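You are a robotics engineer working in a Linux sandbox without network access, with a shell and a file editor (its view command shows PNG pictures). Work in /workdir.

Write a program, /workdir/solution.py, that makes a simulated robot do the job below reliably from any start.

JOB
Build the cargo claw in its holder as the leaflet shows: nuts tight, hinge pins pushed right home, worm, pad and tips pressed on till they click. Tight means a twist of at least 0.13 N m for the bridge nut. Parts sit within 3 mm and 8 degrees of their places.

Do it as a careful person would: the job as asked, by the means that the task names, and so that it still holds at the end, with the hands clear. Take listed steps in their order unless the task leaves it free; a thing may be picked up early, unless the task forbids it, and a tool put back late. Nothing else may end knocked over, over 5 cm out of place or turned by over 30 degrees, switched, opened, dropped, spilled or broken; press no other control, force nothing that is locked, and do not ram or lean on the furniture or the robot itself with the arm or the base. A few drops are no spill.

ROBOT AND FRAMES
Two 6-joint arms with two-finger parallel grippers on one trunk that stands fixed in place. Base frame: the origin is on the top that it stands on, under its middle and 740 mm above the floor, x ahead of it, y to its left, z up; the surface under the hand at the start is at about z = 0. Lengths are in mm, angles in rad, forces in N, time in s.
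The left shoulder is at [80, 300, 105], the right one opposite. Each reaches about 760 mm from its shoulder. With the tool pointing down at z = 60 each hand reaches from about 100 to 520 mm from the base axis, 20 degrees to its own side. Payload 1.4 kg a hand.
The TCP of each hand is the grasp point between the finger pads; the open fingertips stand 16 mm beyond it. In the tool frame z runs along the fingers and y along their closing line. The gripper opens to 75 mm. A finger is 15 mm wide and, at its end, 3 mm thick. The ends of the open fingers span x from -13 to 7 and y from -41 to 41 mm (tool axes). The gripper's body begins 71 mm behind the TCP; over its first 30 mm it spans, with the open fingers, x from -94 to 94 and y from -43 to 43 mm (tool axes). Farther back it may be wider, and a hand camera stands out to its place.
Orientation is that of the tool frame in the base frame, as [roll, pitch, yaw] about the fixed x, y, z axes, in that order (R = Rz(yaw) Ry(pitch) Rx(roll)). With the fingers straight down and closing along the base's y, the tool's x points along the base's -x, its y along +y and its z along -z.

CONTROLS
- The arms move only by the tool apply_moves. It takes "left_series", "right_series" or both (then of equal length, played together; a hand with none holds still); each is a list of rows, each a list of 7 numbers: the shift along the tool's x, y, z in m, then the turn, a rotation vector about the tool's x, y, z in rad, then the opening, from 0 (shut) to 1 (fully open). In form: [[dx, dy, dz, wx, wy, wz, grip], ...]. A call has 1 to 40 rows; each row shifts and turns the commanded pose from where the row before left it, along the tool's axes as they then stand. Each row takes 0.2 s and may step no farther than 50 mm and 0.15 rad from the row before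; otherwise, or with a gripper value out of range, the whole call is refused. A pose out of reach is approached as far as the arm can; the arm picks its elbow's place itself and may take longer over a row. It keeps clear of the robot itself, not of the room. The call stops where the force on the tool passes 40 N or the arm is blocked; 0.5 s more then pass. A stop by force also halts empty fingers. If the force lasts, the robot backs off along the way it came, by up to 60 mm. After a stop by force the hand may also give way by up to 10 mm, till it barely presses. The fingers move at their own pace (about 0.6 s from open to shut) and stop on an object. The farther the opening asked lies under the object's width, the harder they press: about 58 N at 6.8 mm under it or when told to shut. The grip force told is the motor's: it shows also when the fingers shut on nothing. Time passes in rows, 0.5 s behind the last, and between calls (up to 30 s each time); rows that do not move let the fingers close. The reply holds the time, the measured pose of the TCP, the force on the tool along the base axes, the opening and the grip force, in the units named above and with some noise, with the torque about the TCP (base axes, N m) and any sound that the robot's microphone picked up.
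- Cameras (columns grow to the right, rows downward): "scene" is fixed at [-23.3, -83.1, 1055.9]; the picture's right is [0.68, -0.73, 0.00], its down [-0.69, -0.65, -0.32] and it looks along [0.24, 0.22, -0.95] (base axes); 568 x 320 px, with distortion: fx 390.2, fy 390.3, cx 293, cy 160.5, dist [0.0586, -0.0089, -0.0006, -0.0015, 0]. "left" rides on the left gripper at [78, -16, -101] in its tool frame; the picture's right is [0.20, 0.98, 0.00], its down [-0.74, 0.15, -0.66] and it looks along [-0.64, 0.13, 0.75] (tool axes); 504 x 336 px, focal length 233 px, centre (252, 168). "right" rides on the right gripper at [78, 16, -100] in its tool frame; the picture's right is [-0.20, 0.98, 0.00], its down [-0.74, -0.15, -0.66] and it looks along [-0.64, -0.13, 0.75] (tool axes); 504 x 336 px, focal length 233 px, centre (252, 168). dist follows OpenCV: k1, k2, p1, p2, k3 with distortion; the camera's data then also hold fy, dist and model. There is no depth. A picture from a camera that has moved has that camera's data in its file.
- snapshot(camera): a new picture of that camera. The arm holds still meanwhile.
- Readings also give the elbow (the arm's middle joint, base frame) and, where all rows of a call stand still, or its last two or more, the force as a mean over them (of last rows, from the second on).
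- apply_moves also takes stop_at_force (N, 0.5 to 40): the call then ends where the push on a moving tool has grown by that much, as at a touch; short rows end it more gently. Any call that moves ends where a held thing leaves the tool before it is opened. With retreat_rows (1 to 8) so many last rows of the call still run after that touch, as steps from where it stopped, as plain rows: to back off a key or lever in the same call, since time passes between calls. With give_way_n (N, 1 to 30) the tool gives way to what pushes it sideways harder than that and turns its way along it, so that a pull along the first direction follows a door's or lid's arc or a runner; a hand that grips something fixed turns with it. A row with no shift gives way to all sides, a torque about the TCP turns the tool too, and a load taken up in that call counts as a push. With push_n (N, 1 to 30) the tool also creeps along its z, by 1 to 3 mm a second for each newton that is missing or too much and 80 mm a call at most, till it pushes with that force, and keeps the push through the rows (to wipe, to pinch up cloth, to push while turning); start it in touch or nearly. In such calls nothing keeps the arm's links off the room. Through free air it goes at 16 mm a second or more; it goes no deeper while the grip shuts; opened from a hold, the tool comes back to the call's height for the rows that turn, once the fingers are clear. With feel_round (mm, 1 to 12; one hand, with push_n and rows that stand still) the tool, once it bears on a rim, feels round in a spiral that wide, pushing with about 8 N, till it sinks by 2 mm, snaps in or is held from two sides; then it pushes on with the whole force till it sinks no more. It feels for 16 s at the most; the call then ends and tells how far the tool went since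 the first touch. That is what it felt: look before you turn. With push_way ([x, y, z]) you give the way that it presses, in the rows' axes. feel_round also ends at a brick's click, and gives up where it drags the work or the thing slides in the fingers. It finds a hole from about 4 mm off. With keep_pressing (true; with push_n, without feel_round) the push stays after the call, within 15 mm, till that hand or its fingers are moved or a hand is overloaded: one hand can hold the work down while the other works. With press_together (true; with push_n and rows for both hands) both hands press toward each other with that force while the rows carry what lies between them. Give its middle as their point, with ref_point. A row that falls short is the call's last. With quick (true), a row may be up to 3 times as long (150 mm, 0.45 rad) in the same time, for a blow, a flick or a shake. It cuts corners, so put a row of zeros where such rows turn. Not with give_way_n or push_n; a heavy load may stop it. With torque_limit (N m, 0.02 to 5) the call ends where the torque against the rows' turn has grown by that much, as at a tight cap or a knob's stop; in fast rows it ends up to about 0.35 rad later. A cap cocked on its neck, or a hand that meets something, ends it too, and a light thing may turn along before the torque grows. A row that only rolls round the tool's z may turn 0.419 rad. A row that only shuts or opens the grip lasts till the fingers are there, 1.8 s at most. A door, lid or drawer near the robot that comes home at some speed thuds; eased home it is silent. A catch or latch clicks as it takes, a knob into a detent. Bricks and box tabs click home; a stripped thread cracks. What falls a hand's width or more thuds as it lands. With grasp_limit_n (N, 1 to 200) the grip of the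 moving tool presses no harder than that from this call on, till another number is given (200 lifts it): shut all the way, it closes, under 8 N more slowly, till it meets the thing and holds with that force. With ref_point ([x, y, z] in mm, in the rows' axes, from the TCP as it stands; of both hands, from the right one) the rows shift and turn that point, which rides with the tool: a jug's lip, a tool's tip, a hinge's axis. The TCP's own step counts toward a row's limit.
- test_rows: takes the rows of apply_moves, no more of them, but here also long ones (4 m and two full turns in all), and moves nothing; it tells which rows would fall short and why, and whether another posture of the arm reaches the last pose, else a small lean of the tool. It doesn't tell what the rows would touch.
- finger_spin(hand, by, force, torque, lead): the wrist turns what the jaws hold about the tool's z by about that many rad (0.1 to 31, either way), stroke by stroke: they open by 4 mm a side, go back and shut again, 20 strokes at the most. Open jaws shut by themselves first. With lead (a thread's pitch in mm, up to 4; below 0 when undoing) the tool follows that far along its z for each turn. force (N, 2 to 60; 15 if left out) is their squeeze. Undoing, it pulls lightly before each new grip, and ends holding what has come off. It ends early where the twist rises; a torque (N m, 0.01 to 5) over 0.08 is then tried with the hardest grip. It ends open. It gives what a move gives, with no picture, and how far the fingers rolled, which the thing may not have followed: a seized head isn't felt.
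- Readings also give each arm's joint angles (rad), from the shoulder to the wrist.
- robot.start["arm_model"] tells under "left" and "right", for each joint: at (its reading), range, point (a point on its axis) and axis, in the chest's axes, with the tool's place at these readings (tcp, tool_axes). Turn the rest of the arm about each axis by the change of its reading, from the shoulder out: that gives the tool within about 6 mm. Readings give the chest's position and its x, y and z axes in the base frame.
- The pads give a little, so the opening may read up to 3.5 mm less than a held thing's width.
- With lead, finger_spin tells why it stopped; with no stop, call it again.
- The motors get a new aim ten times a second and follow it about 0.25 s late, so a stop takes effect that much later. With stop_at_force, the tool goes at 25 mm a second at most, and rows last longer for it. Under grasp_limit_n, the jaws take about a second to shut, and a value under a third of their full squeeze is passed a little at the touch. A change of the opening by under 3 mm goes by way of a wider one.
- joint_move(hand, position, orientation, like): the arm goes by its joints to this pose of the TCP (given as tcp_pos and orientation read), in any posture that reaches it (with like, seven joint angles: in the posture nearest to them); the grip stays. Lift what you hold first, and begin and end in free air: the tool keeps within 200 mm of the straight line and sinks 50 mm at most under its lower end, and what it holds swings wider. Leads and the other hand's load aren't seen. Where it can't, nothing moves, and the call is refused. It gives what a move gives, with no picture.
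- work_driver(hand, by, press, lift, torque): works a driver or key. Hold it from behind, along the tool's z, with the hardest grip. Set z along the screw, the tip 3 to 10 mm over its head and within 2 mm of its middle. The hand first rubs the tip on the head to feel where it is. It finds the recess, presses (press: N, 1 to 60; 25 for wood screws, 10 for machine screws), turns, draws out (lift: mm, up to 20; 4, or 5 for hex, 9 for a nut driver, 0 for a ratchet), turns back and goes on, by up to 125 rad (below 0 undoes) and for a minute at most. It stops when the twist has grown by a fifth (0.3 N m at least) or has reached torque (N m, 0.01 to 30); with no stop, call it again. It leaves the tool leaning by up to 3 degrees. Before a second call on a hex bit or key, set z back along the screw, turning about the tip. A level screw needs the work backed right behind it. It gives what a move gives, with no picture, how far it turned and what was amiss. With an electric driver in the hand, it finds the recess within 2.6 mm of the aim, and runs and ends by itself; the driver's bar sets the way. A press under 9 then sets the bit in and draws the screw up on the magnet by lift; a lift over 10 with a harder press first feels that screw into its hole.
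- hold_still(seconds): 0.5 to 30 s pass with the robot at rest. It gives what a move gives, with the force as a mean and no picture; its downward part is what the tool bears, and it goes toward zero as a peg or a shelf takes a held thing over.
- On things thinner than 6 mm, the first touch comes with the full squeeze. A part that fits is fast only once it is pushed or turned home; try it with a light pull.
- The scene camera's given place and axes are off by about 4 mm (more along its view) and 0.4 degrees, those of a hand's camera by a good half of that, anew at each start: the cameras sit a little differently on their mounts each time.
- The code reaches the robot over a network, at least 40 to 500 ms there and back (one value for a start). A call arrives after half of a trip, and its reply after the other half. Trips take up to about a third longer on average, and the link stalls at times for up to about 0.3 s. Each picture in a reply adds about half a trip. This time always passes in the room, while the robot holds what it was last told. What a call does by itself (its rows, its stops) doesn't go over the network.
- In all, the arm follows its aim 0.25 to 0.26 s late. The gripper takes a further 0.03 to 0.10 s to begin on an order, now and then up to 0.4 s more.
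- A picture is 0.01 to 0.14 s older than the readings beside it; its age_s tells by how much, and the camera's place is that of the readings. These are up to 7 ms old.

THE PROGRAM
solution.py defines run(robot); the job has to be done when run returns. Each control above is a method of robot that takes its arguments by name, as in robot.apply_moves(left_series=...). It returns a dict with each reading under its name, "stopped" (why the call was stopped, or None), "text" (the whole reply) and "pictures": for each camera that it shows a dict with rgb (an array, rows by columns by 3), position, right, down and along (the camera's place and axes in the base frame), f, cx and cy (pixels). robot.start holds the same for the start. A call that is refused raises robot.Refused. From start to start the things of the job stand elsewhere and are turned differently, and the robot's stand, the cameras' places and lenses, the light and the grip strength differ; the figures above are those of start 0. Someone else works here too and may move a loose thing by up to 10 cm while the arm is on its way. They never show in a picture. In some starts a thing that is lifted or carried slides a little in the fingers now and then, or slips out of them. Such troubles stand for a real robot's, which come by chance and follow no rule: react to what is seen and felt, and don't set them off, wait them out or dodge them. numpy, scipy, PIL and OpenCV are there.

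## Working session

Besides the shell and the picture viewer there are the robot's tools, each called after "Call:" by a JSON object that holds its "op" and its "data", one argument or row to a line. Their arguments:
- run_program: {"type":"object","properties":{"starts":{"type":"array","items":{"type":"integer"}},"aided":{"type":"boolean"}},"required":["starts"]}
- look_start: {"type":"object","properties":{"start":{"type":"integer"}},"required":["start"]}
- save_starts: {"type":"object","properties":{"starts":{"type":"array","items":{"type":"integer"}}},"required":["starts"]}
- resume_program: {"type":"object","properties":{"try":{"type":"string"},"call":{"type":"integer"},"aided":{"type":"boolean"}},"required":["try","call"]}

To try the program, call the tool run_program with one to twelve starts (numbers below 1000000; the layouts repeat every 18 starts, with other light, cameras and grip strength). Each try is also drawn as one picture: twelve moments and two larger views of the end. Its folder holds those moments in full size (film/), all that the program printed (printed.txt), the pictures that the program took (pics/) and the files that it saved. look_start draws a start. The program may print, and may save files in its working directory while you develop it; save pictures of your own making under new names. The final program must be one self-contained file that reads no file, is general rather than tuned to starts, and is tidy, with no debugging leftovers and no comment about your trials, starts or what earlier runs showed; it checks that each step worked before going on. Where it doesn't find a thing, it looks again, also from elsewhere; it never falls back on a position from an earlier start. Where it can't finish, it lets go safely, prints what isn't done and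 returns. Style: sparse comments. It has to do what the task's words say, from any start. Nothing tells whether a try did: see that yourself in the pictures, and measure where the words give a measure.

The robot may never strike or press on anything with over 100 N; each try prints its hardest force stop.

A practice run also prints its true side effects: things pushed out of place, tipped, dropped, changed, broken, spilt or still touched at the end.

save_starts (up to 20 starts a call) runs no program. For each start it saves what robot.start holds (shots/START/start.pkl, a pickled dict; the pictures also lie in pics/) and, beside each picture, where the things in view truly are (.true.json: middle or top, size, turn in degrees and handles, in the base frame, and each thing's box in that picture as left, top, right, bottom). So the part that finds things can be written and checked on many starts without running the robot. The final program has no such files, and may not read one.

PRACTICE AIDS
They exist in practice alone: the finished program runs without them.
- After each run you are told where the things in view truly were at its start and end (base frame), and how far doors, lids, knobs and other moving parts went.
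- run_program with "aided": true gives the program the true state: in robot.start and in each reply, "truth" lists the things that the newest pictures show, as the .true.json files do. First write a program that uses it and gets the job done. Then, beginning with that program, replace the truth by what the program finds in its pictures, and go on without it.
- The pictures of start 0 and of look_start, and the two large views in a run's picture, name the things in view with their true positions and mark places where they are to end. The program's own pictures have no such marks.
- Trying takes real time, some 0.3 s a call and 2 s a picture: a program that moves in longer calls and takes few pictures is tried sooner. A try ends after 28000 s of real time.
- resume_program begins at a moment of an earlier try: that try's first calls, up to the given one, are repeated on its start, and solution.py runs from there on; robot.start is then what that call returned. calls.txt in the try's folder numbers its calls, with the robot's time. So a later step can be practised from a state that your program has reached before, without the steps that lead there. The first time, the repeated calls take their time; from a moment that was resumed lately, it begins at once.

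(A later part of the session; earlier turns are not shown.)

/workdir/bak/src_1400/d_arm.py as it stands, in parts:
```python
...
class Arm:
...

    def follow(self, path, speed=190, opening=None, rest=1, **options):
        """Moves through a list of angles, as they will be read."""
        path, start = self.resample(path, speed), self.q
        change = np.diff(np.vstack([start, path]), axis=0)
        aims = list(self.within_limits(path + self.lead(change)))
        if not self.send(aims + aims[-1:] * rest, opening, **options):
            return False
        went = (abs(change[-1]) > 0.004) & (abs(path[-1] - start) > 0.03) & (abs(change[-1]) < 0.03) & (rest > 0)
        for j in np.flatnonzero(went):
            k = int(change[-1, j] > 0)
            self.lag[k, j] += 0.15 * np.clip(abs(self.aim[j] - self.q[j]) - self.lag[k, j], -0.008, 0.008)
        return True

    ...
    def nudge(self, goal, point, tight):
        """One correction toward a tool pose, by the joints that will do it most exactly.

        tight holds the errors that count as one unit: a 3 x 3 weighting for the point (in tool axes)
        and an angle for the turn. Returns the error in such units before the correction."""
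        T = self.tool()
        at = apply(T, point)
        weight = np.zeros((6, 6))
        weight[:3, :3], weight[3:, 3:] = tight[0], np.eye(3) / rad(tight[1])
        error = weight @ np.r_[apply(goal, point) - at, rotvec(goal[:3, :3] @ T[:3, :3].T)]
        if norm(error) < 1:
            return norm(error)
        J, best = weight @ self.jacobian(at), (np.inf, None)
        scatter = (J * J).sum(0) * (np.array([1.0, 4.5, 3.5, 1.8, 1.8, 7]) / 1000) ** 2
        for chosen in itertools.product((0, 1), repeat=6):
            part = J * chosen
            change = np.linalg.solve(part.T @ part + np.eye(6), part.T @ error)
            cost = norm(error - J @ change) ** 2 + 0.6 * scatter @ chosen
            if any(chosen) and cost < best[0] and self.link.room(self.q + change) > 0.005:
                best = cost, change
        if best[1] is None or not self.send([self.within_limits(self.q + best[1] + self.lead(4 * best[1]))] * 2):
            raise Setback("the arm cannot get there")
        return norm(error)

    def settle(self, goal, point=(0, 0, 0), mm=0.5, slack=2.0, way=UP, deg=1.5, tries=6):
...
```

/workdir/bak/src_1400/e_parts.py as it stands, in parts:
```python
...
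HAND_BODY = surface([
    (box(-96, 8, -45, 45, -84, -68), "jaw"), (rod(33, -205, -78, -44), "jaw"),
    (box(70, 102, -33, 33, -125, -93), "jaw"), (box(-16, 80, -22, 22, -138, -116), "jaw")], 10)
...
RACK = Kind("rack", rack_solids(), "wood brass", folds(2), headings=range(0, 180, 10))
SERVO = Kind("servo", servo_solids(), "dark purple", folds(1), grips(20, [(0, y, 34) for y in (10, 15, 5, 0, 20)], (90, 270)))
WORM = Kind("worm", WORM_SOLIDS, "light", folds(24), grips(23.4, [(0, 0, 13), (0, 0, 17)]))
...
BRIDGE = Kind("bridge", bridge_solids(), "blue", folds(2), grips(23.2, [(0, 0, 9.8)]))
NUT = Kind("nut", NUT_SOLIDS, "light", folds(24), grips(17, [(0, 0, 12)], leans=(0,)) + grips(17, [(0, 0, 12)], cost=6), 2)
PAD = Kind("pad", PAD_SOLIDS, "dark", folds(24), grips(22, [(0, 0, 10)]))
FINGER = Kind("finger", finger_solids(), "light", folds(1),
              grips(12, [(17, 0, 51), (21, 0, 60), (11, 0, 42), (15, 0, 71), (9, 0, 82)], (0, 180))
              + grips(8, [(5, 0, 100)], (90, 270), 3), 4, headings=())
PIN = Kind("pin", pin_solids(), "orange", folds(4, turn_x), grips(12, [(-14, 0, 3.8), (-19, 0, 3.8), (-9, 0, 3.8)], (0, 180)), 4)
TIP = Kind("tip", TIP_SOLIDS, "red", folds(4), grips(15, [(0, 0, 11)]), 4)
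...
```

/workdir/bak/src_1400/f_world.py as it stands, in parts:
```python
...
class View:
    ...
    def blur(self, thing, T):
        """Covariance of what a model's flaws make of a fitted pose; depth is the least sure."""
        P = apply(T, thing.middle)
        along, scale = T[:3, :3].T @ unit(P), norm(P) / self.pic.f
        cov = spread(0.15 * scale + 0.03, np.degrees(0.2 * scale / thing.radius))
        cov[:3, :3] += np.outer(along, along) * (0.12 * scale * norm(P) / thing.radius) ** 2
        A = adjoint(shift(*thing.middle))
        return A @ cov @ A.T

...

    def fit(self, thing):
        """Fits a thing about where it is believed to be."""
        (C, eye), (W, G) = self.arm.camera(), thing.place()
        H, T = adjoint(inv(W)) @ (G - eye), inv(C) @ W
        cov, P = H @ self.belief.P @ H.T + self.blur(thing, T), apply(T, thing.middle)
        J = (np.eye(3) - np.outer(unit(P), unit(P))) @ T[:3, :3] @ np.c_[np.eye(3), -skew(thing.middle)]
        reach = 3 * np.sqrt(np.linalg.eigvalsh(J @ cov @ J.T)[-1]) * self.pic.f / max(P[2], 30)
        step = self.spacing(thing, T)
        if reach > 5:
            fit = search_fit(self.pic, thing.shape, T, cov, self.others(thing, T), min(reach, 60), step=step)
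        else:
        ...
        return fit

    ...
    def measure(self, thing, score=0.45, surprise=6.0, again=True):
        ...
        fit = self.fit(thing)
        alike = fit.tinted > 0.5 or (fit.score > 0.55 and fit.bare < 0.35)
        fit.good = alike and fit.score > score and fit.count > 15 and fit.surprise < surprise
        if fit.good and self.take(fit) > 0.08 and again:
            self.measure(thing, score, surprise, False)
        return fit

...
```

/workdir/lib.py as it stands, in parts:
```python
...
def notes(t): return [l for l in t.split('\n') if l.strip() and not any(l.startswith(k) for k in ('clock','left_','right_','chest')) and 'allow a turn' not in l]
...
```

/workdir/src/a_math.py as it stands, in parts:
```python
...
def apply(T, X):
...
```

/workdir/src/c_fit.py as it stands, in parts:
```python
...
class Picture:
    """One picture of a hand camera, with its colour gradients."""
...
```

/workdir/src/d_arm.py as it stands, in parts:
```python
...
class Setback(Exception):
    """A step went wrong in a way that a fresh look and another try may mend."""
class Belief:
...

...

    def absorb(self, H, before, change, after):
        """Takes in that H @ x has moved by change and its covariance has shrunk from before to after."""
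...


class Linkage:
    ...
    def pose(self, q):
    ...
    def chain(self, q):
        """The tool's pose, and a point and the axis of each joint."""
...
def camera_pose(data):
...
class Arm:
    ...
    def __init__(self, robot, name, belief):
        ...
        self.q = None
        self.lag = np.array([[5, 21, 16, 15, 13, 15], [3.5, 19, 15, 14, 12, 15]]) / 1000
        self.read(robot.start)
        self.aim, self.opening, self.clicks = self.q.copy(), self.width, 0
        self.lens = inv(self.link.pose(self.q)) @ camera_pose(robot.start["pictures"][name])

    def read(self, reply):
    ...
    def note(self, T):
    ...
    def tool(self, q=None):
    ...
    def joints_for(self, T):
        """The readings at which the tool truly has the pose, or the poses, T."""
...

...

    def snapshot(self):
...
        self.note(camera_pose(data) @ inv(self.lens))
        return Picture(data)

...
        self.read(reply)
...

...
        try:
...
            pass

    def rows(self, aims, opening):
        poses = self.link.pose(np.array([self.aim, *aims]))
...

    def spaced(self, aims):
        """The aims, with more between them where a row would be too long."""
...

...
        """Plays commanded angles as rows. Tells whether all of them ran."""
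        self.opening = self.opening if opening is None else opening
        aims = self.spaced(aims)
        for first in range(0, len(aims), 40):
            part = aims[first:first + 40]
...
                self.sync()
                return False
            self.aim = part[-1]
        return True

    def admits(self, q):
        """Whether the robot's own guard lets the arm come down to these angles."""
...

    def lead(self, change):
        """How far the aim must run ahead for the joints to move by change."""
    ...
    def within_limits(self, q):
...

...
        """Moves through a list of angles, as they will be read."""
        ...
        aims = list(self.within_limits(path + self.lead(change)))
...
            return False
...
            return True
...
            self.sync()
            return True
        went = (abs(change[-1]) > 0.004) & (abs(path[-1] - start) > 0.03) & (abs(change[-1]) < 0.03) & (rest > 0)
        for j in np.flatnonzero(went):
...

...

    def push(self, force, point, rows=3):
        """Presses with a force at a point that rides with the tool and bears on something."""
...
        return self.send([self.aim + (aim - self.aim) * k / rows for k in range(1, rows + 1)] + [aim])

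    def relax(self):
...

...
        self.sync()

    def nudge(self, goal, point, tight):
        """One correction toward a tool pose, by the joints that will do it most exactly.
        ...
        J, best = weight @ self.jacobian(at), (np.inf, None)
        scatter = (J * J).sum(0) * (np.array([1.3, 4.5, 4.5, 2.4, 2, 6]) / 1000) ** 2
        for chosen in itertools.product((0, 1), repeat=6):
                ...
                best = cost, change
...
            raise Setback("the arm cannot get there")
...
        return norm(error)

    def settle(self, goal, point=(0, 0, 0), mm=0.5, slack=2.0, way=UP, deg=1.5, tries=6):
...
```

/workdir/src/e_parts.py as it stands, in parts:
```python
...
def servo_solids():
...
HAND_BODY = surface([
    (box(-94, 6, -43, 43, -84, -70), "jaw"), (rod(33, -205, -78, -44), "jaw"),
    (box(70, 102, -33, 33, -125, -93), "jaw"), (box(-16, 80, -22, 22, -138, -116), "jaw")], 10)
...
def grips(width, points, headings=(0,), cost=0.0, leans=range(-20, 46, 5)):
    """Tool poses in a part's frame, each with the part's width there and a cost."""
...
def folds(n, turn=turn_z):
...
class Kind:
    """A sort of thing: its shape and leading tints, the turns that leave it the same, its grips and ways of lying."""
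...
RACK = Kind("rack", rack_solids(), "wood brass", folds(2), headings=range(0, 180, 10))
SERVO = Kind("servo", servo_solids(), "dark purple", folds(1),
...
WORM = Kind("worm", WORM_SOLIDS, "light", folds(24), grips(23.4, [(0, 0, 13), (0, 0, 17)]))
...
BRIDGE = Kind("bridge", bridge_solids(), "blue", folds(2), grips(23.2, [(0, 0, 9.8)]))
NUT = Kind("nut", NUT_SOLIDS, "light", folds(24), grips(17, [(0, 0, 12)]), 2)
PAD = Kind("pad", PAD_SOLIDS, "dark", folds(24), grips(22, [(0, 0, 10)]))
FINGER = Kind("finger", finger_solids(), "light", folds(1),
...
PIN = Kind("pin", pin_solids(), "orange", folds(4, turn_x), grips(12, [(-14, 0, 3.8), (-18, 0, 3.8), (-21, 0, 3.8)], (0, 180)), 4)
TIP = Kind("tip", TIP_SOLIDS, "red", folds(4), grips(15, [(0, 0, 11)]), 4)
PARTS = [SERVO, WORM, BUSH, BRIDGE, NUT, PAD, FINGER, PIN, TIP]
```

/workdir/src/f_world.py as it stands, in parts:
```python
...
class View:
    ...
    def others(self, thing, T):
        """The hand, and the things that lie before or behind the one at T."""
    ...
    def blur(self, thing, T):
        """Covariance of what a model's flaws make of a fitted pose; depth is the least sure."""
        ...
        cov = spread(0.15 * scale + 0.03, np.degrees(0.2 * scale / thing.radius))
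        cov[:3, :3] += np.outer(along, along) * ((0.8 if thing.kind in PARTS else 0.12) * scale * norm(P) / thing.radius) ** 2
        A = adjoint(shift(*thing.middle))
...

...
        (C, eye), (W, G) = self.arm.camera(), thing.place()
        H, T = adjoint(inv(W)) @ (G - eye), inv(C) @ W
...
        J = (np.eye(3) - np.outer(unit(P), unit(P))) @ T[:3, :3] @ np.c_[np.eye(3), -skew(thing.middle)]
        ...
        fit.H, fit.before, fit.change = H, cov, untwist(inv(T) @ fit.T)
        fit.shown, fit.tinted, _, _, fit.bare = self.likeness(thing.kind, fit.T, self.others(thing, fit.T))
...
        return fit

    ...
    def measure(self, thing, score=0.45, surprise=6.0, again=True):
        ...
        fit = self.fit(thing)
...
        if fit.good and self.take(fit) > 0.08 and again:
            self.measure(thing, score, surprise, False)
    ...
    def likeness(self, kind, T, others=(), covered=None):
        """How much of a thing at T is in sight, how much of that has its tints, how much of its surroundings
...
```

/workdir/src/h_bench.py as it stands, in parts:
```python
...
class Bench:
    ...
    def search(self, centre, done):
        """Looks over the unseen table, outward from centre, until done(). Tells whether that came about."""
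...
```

```bash
cd /workdir && mkdir -p bak && cp -r src bak/src_1400 && rm -f .gitignore && python - <<'E'
p='src/d_arm.py'; s=open(p).read()
s=s.replace('''    def absorb(self, H, before, change, after):''','''    def learn(self, h, change, sd):
        """Takes in one reading, which puts h @ x higher by change."""
        gain = self.P @ h / (h @ self.P @ h + sd ** 2)
        self.x += gain * change
        self.P -= np.outer(gain, h @ self.P)

    def absorb(self, H, before, change, after):''')
s=s.replace('''        self.read(robot.start)
        self.aim, self.opening, self.clicks = self.q.copy(), self.width, 0
''','''        self.read(robot.start)
        self.aim, self.opening, self.clicks = self.q.copy(), self.width, 0
''')
a=s.index("    def snapshot(self):"); b=s.index("    def rows(self")
s=s[:a]+'''    def hear(self, reply):
        self.clicks += bool(re.search("heard:.*(snap|click)", reply.get("text", "")))
        if notes(reply.get("text", "")): log("    NOTE", self.name, notes(reply["text"]))  #dev
        return reply

    def snapshot(self):
        data = self.hear(self.robot.snapshot(camera=self.name))["pictures"][self.name]
        self.note(camera_pose(data) @ inv(self.lens))
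        return Picture(data)

    def play_rows(self, rows, **options):
        reply = self.hear(self.robot.apply_moves(**{self.name + "_series": rows}, **options))
        self.read(reply)
        return not reply["stopped"] and "out of reach" not in reply["text"]

    def sync(self):
        """Makes the commanded pose known again, by setting it to where the arm stands."""
        self.aim, T = self.within_limits(self.q), self.link.pose(self.within_limits(self.q))
        try:
            self.read(self.hear(self.robot.joint_move(hand=self.name, position=T[:3, 3].tolist(),
                                                      orientation=Rotation.from_matrix(T[:3, :3]).as_euler("xyz").tolist())))
        except self.robot.Refused as why:
            log("    SYNC refused", why)  #dev
            pass

'''+s[b:]
a=s.index("    def send(self"); b=s.index("    def admits(self")
s=s[:a]+'''    def send(self, aims, opening=None):
        """Plays commanded angles as rows. Tells whether all of them ran."""
        self.opening = self.opening if opening is None else opening
        aims = self.spaced(aims)
        for first in range(0, len(aims), 40):
            part = aims[first:first + 40]
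            if not self.play_rows(self.rows(part, self.opening)):
                self.sync()
                return False
            self.aim = part[-1]
        return True

'''+s[b:]
s=s.replace("def follow(self, path, speed=190, opening=None, rest=1, **options):","def follow(self, path, speed=190, opening=None, rest=1):")
s=s.replace('''        if not self.send(aims + aims[-1:] * rest, opening, **options):
            return False
''','''        if not self.send(aims + aims[-1:] * rest, opening):
            return False
        if norm(self.force) > 2.5:
            return True
        if rest and abs(self.aim - self.q).max() > 0.055:
            log("    DESYNC", (self.aim - self.q) * 1000, self.force)  #dev
            self.sync()
            return True
''')
a=s.index("    def push(self"); b=s.index("    def nudge(self")
s=s[:a]+'''    def strain_for(self, q, force, point):
        """How far the aim must lie past the angles q for a point that rides with the tool to press with a force."""
        T, P, A = self.link.chain(q)
        return np.cross(A, apply(T, point) - P) @ force / 1000 * (1 / self.STIFFNESS + self.FLEX)

    def push(self, force, point, rows=3):
        """Presses with a force at a point that rides with the tool and bears on something."""
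        q = self.joints_for(self.tool())
        change = self.strain_for(q, force, point)
        aim = self.within_limits(q + change + self.lead(change / 10))
        return self.send([self.aim + (aim - self.aim) * k / rows for k in range(1, rows + 1)] + [aim])

    def relax(self):
        """Takes the load off the tool."""
        q = self.joints_for(self.tool())
        aim = self.within_limits(q + 0.5 * self.lead(q - self.q))
        return self.send([(self.aim + aim) / 2, aim])

    def feel(self, way, mm, newtons):
        """Lets the robot feel round for a hole."""
        self.play_rows(self.rows([self.aim] * 5, self.opening), push_n=newtons, feel_round=mm,
                       push_way=(self.link.pose(self.q)[:3, :3].T @ way).tolist())
        self.sync()

'''+s[b:]
s=s.replace("np.array([1.0, 4.5, 3.5, 1.8, 1.8, 7])","np.array([1.3, 4.5, 4.5, 2.4, 2, 6])")
s=s.replace('''        if best[1] is None or not self.send([self.within_limits(self.q + best[1] + self.lead(4 * best[1]))] * 2):
            raise Setback("the arm cannot get there")
        return norm(error)
''','''        change, start = best[1], self.q
        if change is None or not self.send([self.within_limits(start + change + self.lead(4 * change))] * 2):
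            raise Setback("the arm cannot get there")
        if norm(self.force) < 2.5:
            short = np.clip((start + change - self.q) * np.sign(change), -0.006, 0.006) * (abs(change) > 0.0007)
            self.lag[(change > 0) * 1, range(6)] += 0.3 * short
        log("      nudge %.1f" % norm(error), (change * 1000).round(1), ((self.q - start) * 1000).round(1))  #dev
        return norm(error)
''')
open(p,'w').write(s)

p='src/e_parts.py'; s=open(p).read()
s=s.replace("(box(-96, 8, -45, 45, -84, -68), \"jaw\")","(box(-94, 6, -43, 43, -84, -70), \"jaw\")")
s=s.replace('''SERVO = Kind("servo", servo_solids(), "dark purple", folds(1), grips(20, [(0, y, 34) for y in (10, 15, 5, 0, 20)], (90, 270)))''',
'''SERVO = Kind("servo", servo_solids(), "dark purple", folds(1),
             grips(20, [(0, y, 34) for y in (10, 15, 5, 0, 20)], (90, 270)) + grips(40.6, [(0, 10.1, 35.5)], (0, 180)))''')
s=s.replace('''grips(17, [(0, 0, 12)], leans=(0,)) + grips(17, [(0, 0, 12)], cost=6), 2)''','''grips(17, [(0, 0, 12)]), 2)''')
s=s.replace('''grips(12, [(17, 0, 51), (21, 0, 60), (11, 0, 42), (15, 0, 71), (9, 0, 82)], (0, 180))
              + grips(8, [(5, 0, 100)], (90, 270), 3), 4, headings=())''','''grips(12, [(11, 0, 42), (17, 0, 51), (21, 0, 60), (15, 0, 71), (9, 0, 82)], (0, 180)), 4, headings=())''')
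s=s.replace("[(-14, 0, 3.8), (-19, 0, 3.8), (-9, 0, 3.8)]","[(-14, 0, 3.8), (-18, 0, 3.8), (-21, 0, 3.8)]")
open(p,'w').write(s)

p='src/f_world.py'; s=open(p).read()
s=s.replace("(0.12 * scale * norm(P) / thing.radius) ** 2","((0.8 if thing.kind in PARTS else 0.12) * scale * norm(P) / thing.radius) ** 2")
s=s.replace('''    def fit(self, thing):
        """Fits a thing about where it is believed to be."""''','''    def fit(self, thing, slack=0):
        """Fits a thing about where it is believed to be, give or take a further covariance."""''')
s=s.replace("cov, P = H @ self.belief.P @ H.T + self.blur(thing, T), apply(T, thing.middle)","cov, P = H @ self.belief.P @ H.T + self.blur(thing, T) + slack, apply(T, thing.middle)")
s=s.replace('''        fit.shown, fit.tinted, _, _, fit.bare = self.likeness(thing.kind, fit.T, self.others(thing, fit.T))
''','''        fit.shown, fit.tinted, _, _, fit.bare = self.likeness(thing.kind, fit.T, self.others(thing, fit.T))
        fit.alike = fit.count > 15 and (fit.tinted > 0.5 or (fit.score > 0.55 and fit.bare < 0.35))
''')
s=s.replace('''        alike = fit.tinted > 0.5 or (fit.score > 0.55 and fit.bare < 0.35)
        fit.good = alike and fit.score > score and fit.count > 15 and fit.surprise < surprise
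''','''        fit.good = fit.alike and fit.score > score and fit.surprise < surprise
''')
open(p,'w').write(s)
E
sed -n '/def take/,/def measure_jaws/p' src/f_world.py
```

```text
    def take(self, fit):
        """Learns from a fit; the less so, the farther the linear model has had to stretch."""
        stretch = min(0.3, 2 * norm(fit.change[3:]) + norm(fit.change[:3]) / 300)
        self.belief.absorb(fit.H, fit.before, fit.change, fit.cov + stretch ** 2 * (fit.before - fit.cov))
        return stretch

    def measure(self, thing, score=0.45, surprise=6.0, again=True):
        """Fits a thing and, if the fit is good, learns from it."""
        fit = self.fit(thing)
        fit.good = fit.alike and fit.score > score and fit.surprise < surprise
        if fit.good and self.take(fit) > 0.08 and again:
            self.measure(thing, score, surprise, False)
        return fit

    def measure_jaws(self):
```

```bash
cd /workdir; wc -l src/*.py lib.py drive.py fake.py; cat src/a_math.py src/b_solid.py
```

```text
   113 src/a_math.py
   171 src/b_solid.py
   193 src/c_fit.py
   376 src/d_arm.py
   132 src/e_parts.py
   247 src/f_world.py
    76 src/g_space.py
   165 src/h_bench.py
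   129 src/i_plan.py
   191 src/j_hand.py
    81 src/k_job.py
   143 lib.py
    12 drive.py
    38 fake.py
  2067 total
import itertools
import re
from collections import namedtuple
from functools import cached_property

import cv2
import numpy as np
from numpy.linalg import inv, norm
from scipy.sparse.csgraph import dijkstra
from scipy.spatial import ConvexHull
from scipy.spatial.transform import Rotation

cv2.setNumThreads(1)
rad = np.radians
UP = np.array([0.0, 0.0, 1.0])


# ---------------------------------------------------------------- frames

def skew(v):
    return np.array([[0, -v[2], v[1]], [v[2], 0, -v[0]], [-v[1], v[0], 0]], float)


def rot(v):
    t = norm(v)
    if t < 1e-12:
        return np.eye(3)
    K = skew(np.asarray(v) / t)
    return np.eye(3) + np.sin(t) * K + (1 - np.cos(t)) * K @ K


def rotvec(R):
    w = np.array([R[2, 1] - R[1, 2], R[0, 2] - R[2, 0], R[1, 0] - R[0, 1]]) / 2
    s, c = norm(w), (R[0, 0] + R[1, 1] + R[2, 2] - 1) / 2
    if c < -0.95:
        return Rotation.from_matrix(R).as_rotvec()
    return w if s < 1e-9 else w * np.arctan2(s, c) / s


def frame(R, p=(0, 0, 0)):
    T = np.zeros(np.broadcast_shapes(np.shape(R)[:-2], np.shape(p)[:-1]) + (4, 4))
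    T[..., :3, :3], T[..., :3, 3], T[..., 3, 3] = R, p, 1
    return T


def shift(x=0, y=0, z=0):
    return frame(np.eye(3), (x, y, z))


def spin(axis, a):
    """Rotations about a coordinate axis, for one angle or many."""
    R, i, j = np.zeros(np.shape(a) + (3, 3)), (axis + 1) % 3, (axis + 2) % 3
    R[..., axis, axis] = 1
    R[..., i, i] = R[..., j, j] = np.cos(a)
    R[..., j, i], R[..., i, j] = np.sin(a), -np.sin(a)
    return R


def turn_x(deg):
    return frame(spin(0, rad(deg)))


def turn_y(deg):
    return frame(spin(1, rad(deg)))


def turn_z(deg):
    return frame(spin(2, rad(deg)))


def moved(T, d):
    return frame(T[..., :3, :3], T[..., :3, 3] + d)


def apply(T, X):
    X = np.asarray(X, float)
    return X @ np.swapaxes(T[..., :3, :3], -1, -2) + (T[..., :3, 3] if X.ndim == 1 else T[..., None, :3, 3])


def twist(x):
    return frame(rot(x[3:]), x[:3])


def untwist(T):
    return np.concatenate([T[:3, 3], rotvec(T[:3, :3])])


def adjoint(T):
    A = np.zeros((6, 6))
    A[:3, :3] = A[3:, 3:] = T[:3, :3]
    A[:3, 3:] = skew(T[:3, 3]) @ T[:3, :3]
    return A


def spread(mm, deg):
    """Covariance of a pose from its spreads along and about its own axes."""
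    return np.diag(np.r_[np.ones(3) * mm, rad(np.ones(3) * deg)] ** 2)


def yaw_of(T):
    return np.degrees(np.arctan2(T[1, 0], T[0, 0]))


def wrap(deg, period=360):
    return (deg + period / 2) % period - period / 2


def unit(v):
    return np.asarray(v, float) / max(norm(v), 1e-12)


def angle(a, b):
    return np.degrees(np.arccos(np.clip(unit(a) @ unit(b), -1, 1)))
# ---------------------------------------------------------------- shapes made of convex solids

# Mean and spread of each tint in log brightness, red over blue and green over both, with the table as reference.
TINTS = {
    "table": ((4.92, -0.24, 0.024), (0.17, 0.035, 0.015)), "dark": ((4.05, -0.12, 0), (0.33, 0.08, 0.04)),
    "light": ((5.15, -0.04, 0.01), (0.25, 0.06, 0.02)), "blue": ((4.5, -0.95, -0.02), (0.4, 0.28, 0.07)),
    "purple": ((4.25, -0.43, -0.33), (0.3, 0.12, 0.13)), "red": ((4.4, 0.8, -0.35), (0.25, 0.25, 0.08)),
    "orange": ((4.55, 1.2, 0.12), (0.4, 0.35, 0.1)), "brass": ((4.65, 0.55, 0.07), (0.35, 0.13, 0.05)),
    "wood": ((4.75, 0.3, 0.06), (0.2, 0.08, 0.025)), "other": ((4.6, 0.3, 0.3), (0.6, 0.9, 0.5)),
}
# Typical colour of each material, whether its brightness can be relied on, and the tints that it may show.
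MATERIALS = {
    "table": ((118, 138, 153), 1, "table"), "plate": ((165, 163, 163), 0, "light"), "grey": ((72, 73, 76), 1, "dark"),
    "black": ((42, 42, 43), 1, "dark"), "hole": ((22, 22, 24), 1, "dark blue brass"), "jaw": ((48, 48, 48), 1, "dark"),
    "steel": ((170, 172, 175), 0, "light table"), "post": ((95, 98, 103), 0, "dark light"),
    "brass": ((130, 100, 50), 0, "brass wood"), "red": ((140, 38, 32), 1, "red"),
    "orange": ((170, 82, 14), 1, "orange"), "blue": ((45, 85, 160), 1, "blue"),
    "purple": ((75, 35, 115), 1, "purple"), "cream": ((160, 155, 140), 0, "light"),
    "white": ((160, 159, 153), 0, "light"), "wood": ((140, 112, 75), 0, "wood brass"),
    "bright": ((215, 215, 215), 1, "light"), "mirror": ((130, 145, 158), 0, "table light dark"),
}
MATERIAL = {name: k for k, name in enumerate(MATERIALS)}
CHANNELS = np.array([[1 / 3, 1 / 3, 1 / 3], [0.6, 0, -0.6], [-0.35, 0.7, -0.35]], np.float32)
COLOUR = np.array([colour for colour, _, _ in MATERIALS.values()]) @ CHANNELS.T
STEADY = np.array([steady for _, steady, _ in MATERIALS.values()], bool)


def tint_set(names):
    return np.array([tint in names.split() for tint in TINTS])


SHOWS = np.array([tint_set(names) for _, _, names in MATERIALS.values()])


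def loft(*layers):
    """Vertices of a convex solid from (outline, height) layers."""
    return np.vstack([np.c_[outline, np.full(len(outline), z)] for outline, z in layers])


def circle(r, x=0, y=0, n=24):
    a = np.arange(n) * 2 * np.pi / n
    return np.c_[x + 1.003 * r * np.cos(a), y + 1.003 * r * np.sin(a)]


def rect(x0, x1, y0, y1, r=0):
    if not r:
        return np.array([[x0, y0], [x1, y0], [x1, y1], [x0, y1]], float)
    corners = ((x1 - r, y1 - r), (x0 + r, y1 - r), (x0 + r, y0 + r), (x1 - r, y0 + r))
    return np.array([[x + r * np.cos(a), y + r * np.sin(a)] for k, (x, y) in enumerate(corners)
                     for a in rad(90 * k + np.linspace(0, 90, 5))])


def box(x0, x1, y0, y1, z0, z1, r=0):
    return loft((rect(x0, x1, y0, y1, r), z0), (rect(x0, x1, y0, y1, r), z1))


def rod(r, z0, z1, x=0, y=0):
    return loft((circle(r, x, y), z0), (circle(r, x, y), z1))


def slab(outline, y0, y1):
    """An outline in the x-z plane, drawn out along y."""
    return loft((np.array(outline, float), y0), (np.array(outline, float), y1))[:, [0, 2, 1]]


def placed(T, solids):
    return [(apply(T, V), material) for V, material in solids]


class Shape:
    """A union of convex solids, with the edges that a camera can see of it."""

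    def __init__(self, solids):
        self.solids = solids
        self.V = np.vstack([V for V, _ in solids])
        self.material = np.array([MATERIAL[m] for _, m in solids])
        planes, ends, normals, owner, first = [], [], [], [], 0
        for k, (V, _) in enumerate(solids):
            hull = ConvexHull(V)
            eq = hull.equations
            planes.append(eq[np.unique(eq.round(4) + 0.0, axis=0, return_index=True)[1]])
            for a, b in zip(*np.nonzero(hull.neighbors > np.arange(len(eq))[:, None])):
                pair = eq[[a, hull.neighbors[a, b]], :3]
                if pair[0] @ pair[1] < 0.99999:
                    ends.append(np.delete(hull.simplices[a], b) + first)
                    normals.append(pair)
                    owner.append(k)
            first += len(V)
        self.ends, self.normals, self.owner = np.array(ends), np.array(normals), np.array(owner)
        self.sharp = (self.normals[:, 0] * self.normals[:, 1]).sum(1) < 0.88
        self.count = np.array([len(p) for p in planes])
        self.first = np.cumsum(self.count) - self.count
        self.planes = np.vstack(planes)
        self.low = np.array([V.min(0) for V, _ in solids])
        self.high = np.array([V.max(0) for V, _ in solids])
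        self.middle = (self.low + self.high) / 2
        self.radius = norm(self.high - self.low, axis=1) / 2

    def _faces_of(self, body):
        n = self.count[body]
        starts = np.cumsum(n) - n
        return np.arange(n.sum()) + np.repeat(self.first[body] - starts, n), n, starts

    def cast(self, T, rays):
        """Depth, solid and normal of the first hits of camera rays; T places the shape in the camera."""
        eye, D = -T[:3, :3].T @ T[:3, 3], rays @ T[:3, :3]
        C = self.middle - eye
        reach = np.sqrt(np.maximum((C * C).sum(1) - self.radius ** 2, 0))
        reach[reach == 0] = -np.inf
        ray, body = np.nonzero((D / norm(D, axis=1)[:, None]) @ C.T > reach)
        depth, solid, normal = np.full(len(D), np.inf), np.zeros(len(D), int), np.zeros((len(D), 3))
        if not len(ray):
            return depth, solid, normal
        face, n, starts = self._faces_of(body)
        slope = np.einsum("ij,ij->i", self.planes[face, :3], np.repeat(D[ray], n, axis=0)) + 1e-12
        t = -(self.planes[:, :3] @ eye + self.planes[:, 3])[face] / slope
        enter = np.where(slope < 0, t, -np.inf)
        near = np.maximum.reduceat(enter, starts)
        far = np.minimum.reduceat(np.where(slope > 0, t, np.inf), starts)
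        entry = np.maximum.reduceat(np.where(enter == np.repeat(near, n), face, 0), starts)
        hit = np.flatnonzero((near < far) & (near > 5))
        hit = hit[np.argsort(-near[hit])]
        depth[ray[hit]], solid[ray[hit]] = near[hit], body[hit]
        normal[ray[hit]] = self.planes[entry[hit], :3] @ T[:3, :3].T
        return depth, solid, normal

    def distance(self, X, limit=20.0):
        """Least signed distance of points from the shape (never overestimated), up to limit."""
        X = X[((X > self.low.min(0) - limit) & (X < self.high.max(0) + limit)).all(1)]
        outside = np.maximum(np.maximum(self.low - X[:, None], X[:, None] - self.high), 0)
        outside = np.sqrt((outside * outside).sum(2))
        point, body = np.nonzero(outside < limit)
        if not len(point):
            return limit
        face, n, starts = self._faces_of(body)
        d = np.einsum("ij,ij->i", self.planes[face, :3], np.repeat(X[point], n, axis=0)) + self.planes[face, 3]
        d = np.maximum.reduceat(d, starts)
        return min(limit, np.where(d > 0, np.maximum(d, outside[point, body]), d).min())

    def edge_points(self, T, focal, step):
        """Edge numbers and fractions of points about step pixels apart on edges that face the camera."""
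        eye = -T[:3, :3].T @ T[:3, 3]
        A, B = self.V[self.ends[:, 0]], self.V[self.ends[:, 1]]
        front = np.einsum("ekj,ej->ek", self.normals, eye - A) > 0
        edge = np.flatnonzero((front[:, 0] != front[:, 1]) | (front[:, 0] & self.sharp))
        view = (A[edge] + B[edge]) / 2 - eye
        length = focal * norm(np.cross(B[edge] - A[edge], view), axis=1) / (view * view).sum(1)
        n = np.floor(np.minimum(length / step, 200) + edge * 0.618 % 1).astype(int)
        k = np.arange(n.sum()) - np.repeat(np.cumsum(n) - n, n)
        return np.repeat(edge, n), (k + 0.5) / np.repeat(n, n)


def lathe(*layers, x=0, y=0):
    """A convex body of revolution from (radius, height) pairs."""
    return loft(*[(circle(r, x, y), z) for r, z in layers])


def square(half):
    return rect(-half, half, -half, half)


def surface(solids, step):
    """Points about step apart on the surfaces of solids."""
    points = [V for V, _ in solids]
    for V, _ in solids:
        for a, b, c in V[ConvexHull(V).simplices]:
            n = int(1.5 * max(norm(a - b), norm(b - c), norm(c - a)) / step) + 1
            i, j = np.triu_indices(n + 1)
            points.append(a + np.outer(i / n, b - a) + np.outer(1 - j / n, c - a))
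    X = np.vstack(points)
    return X[np.unique(np.round(X / step), axis=0, return_index=True)[1]]
```

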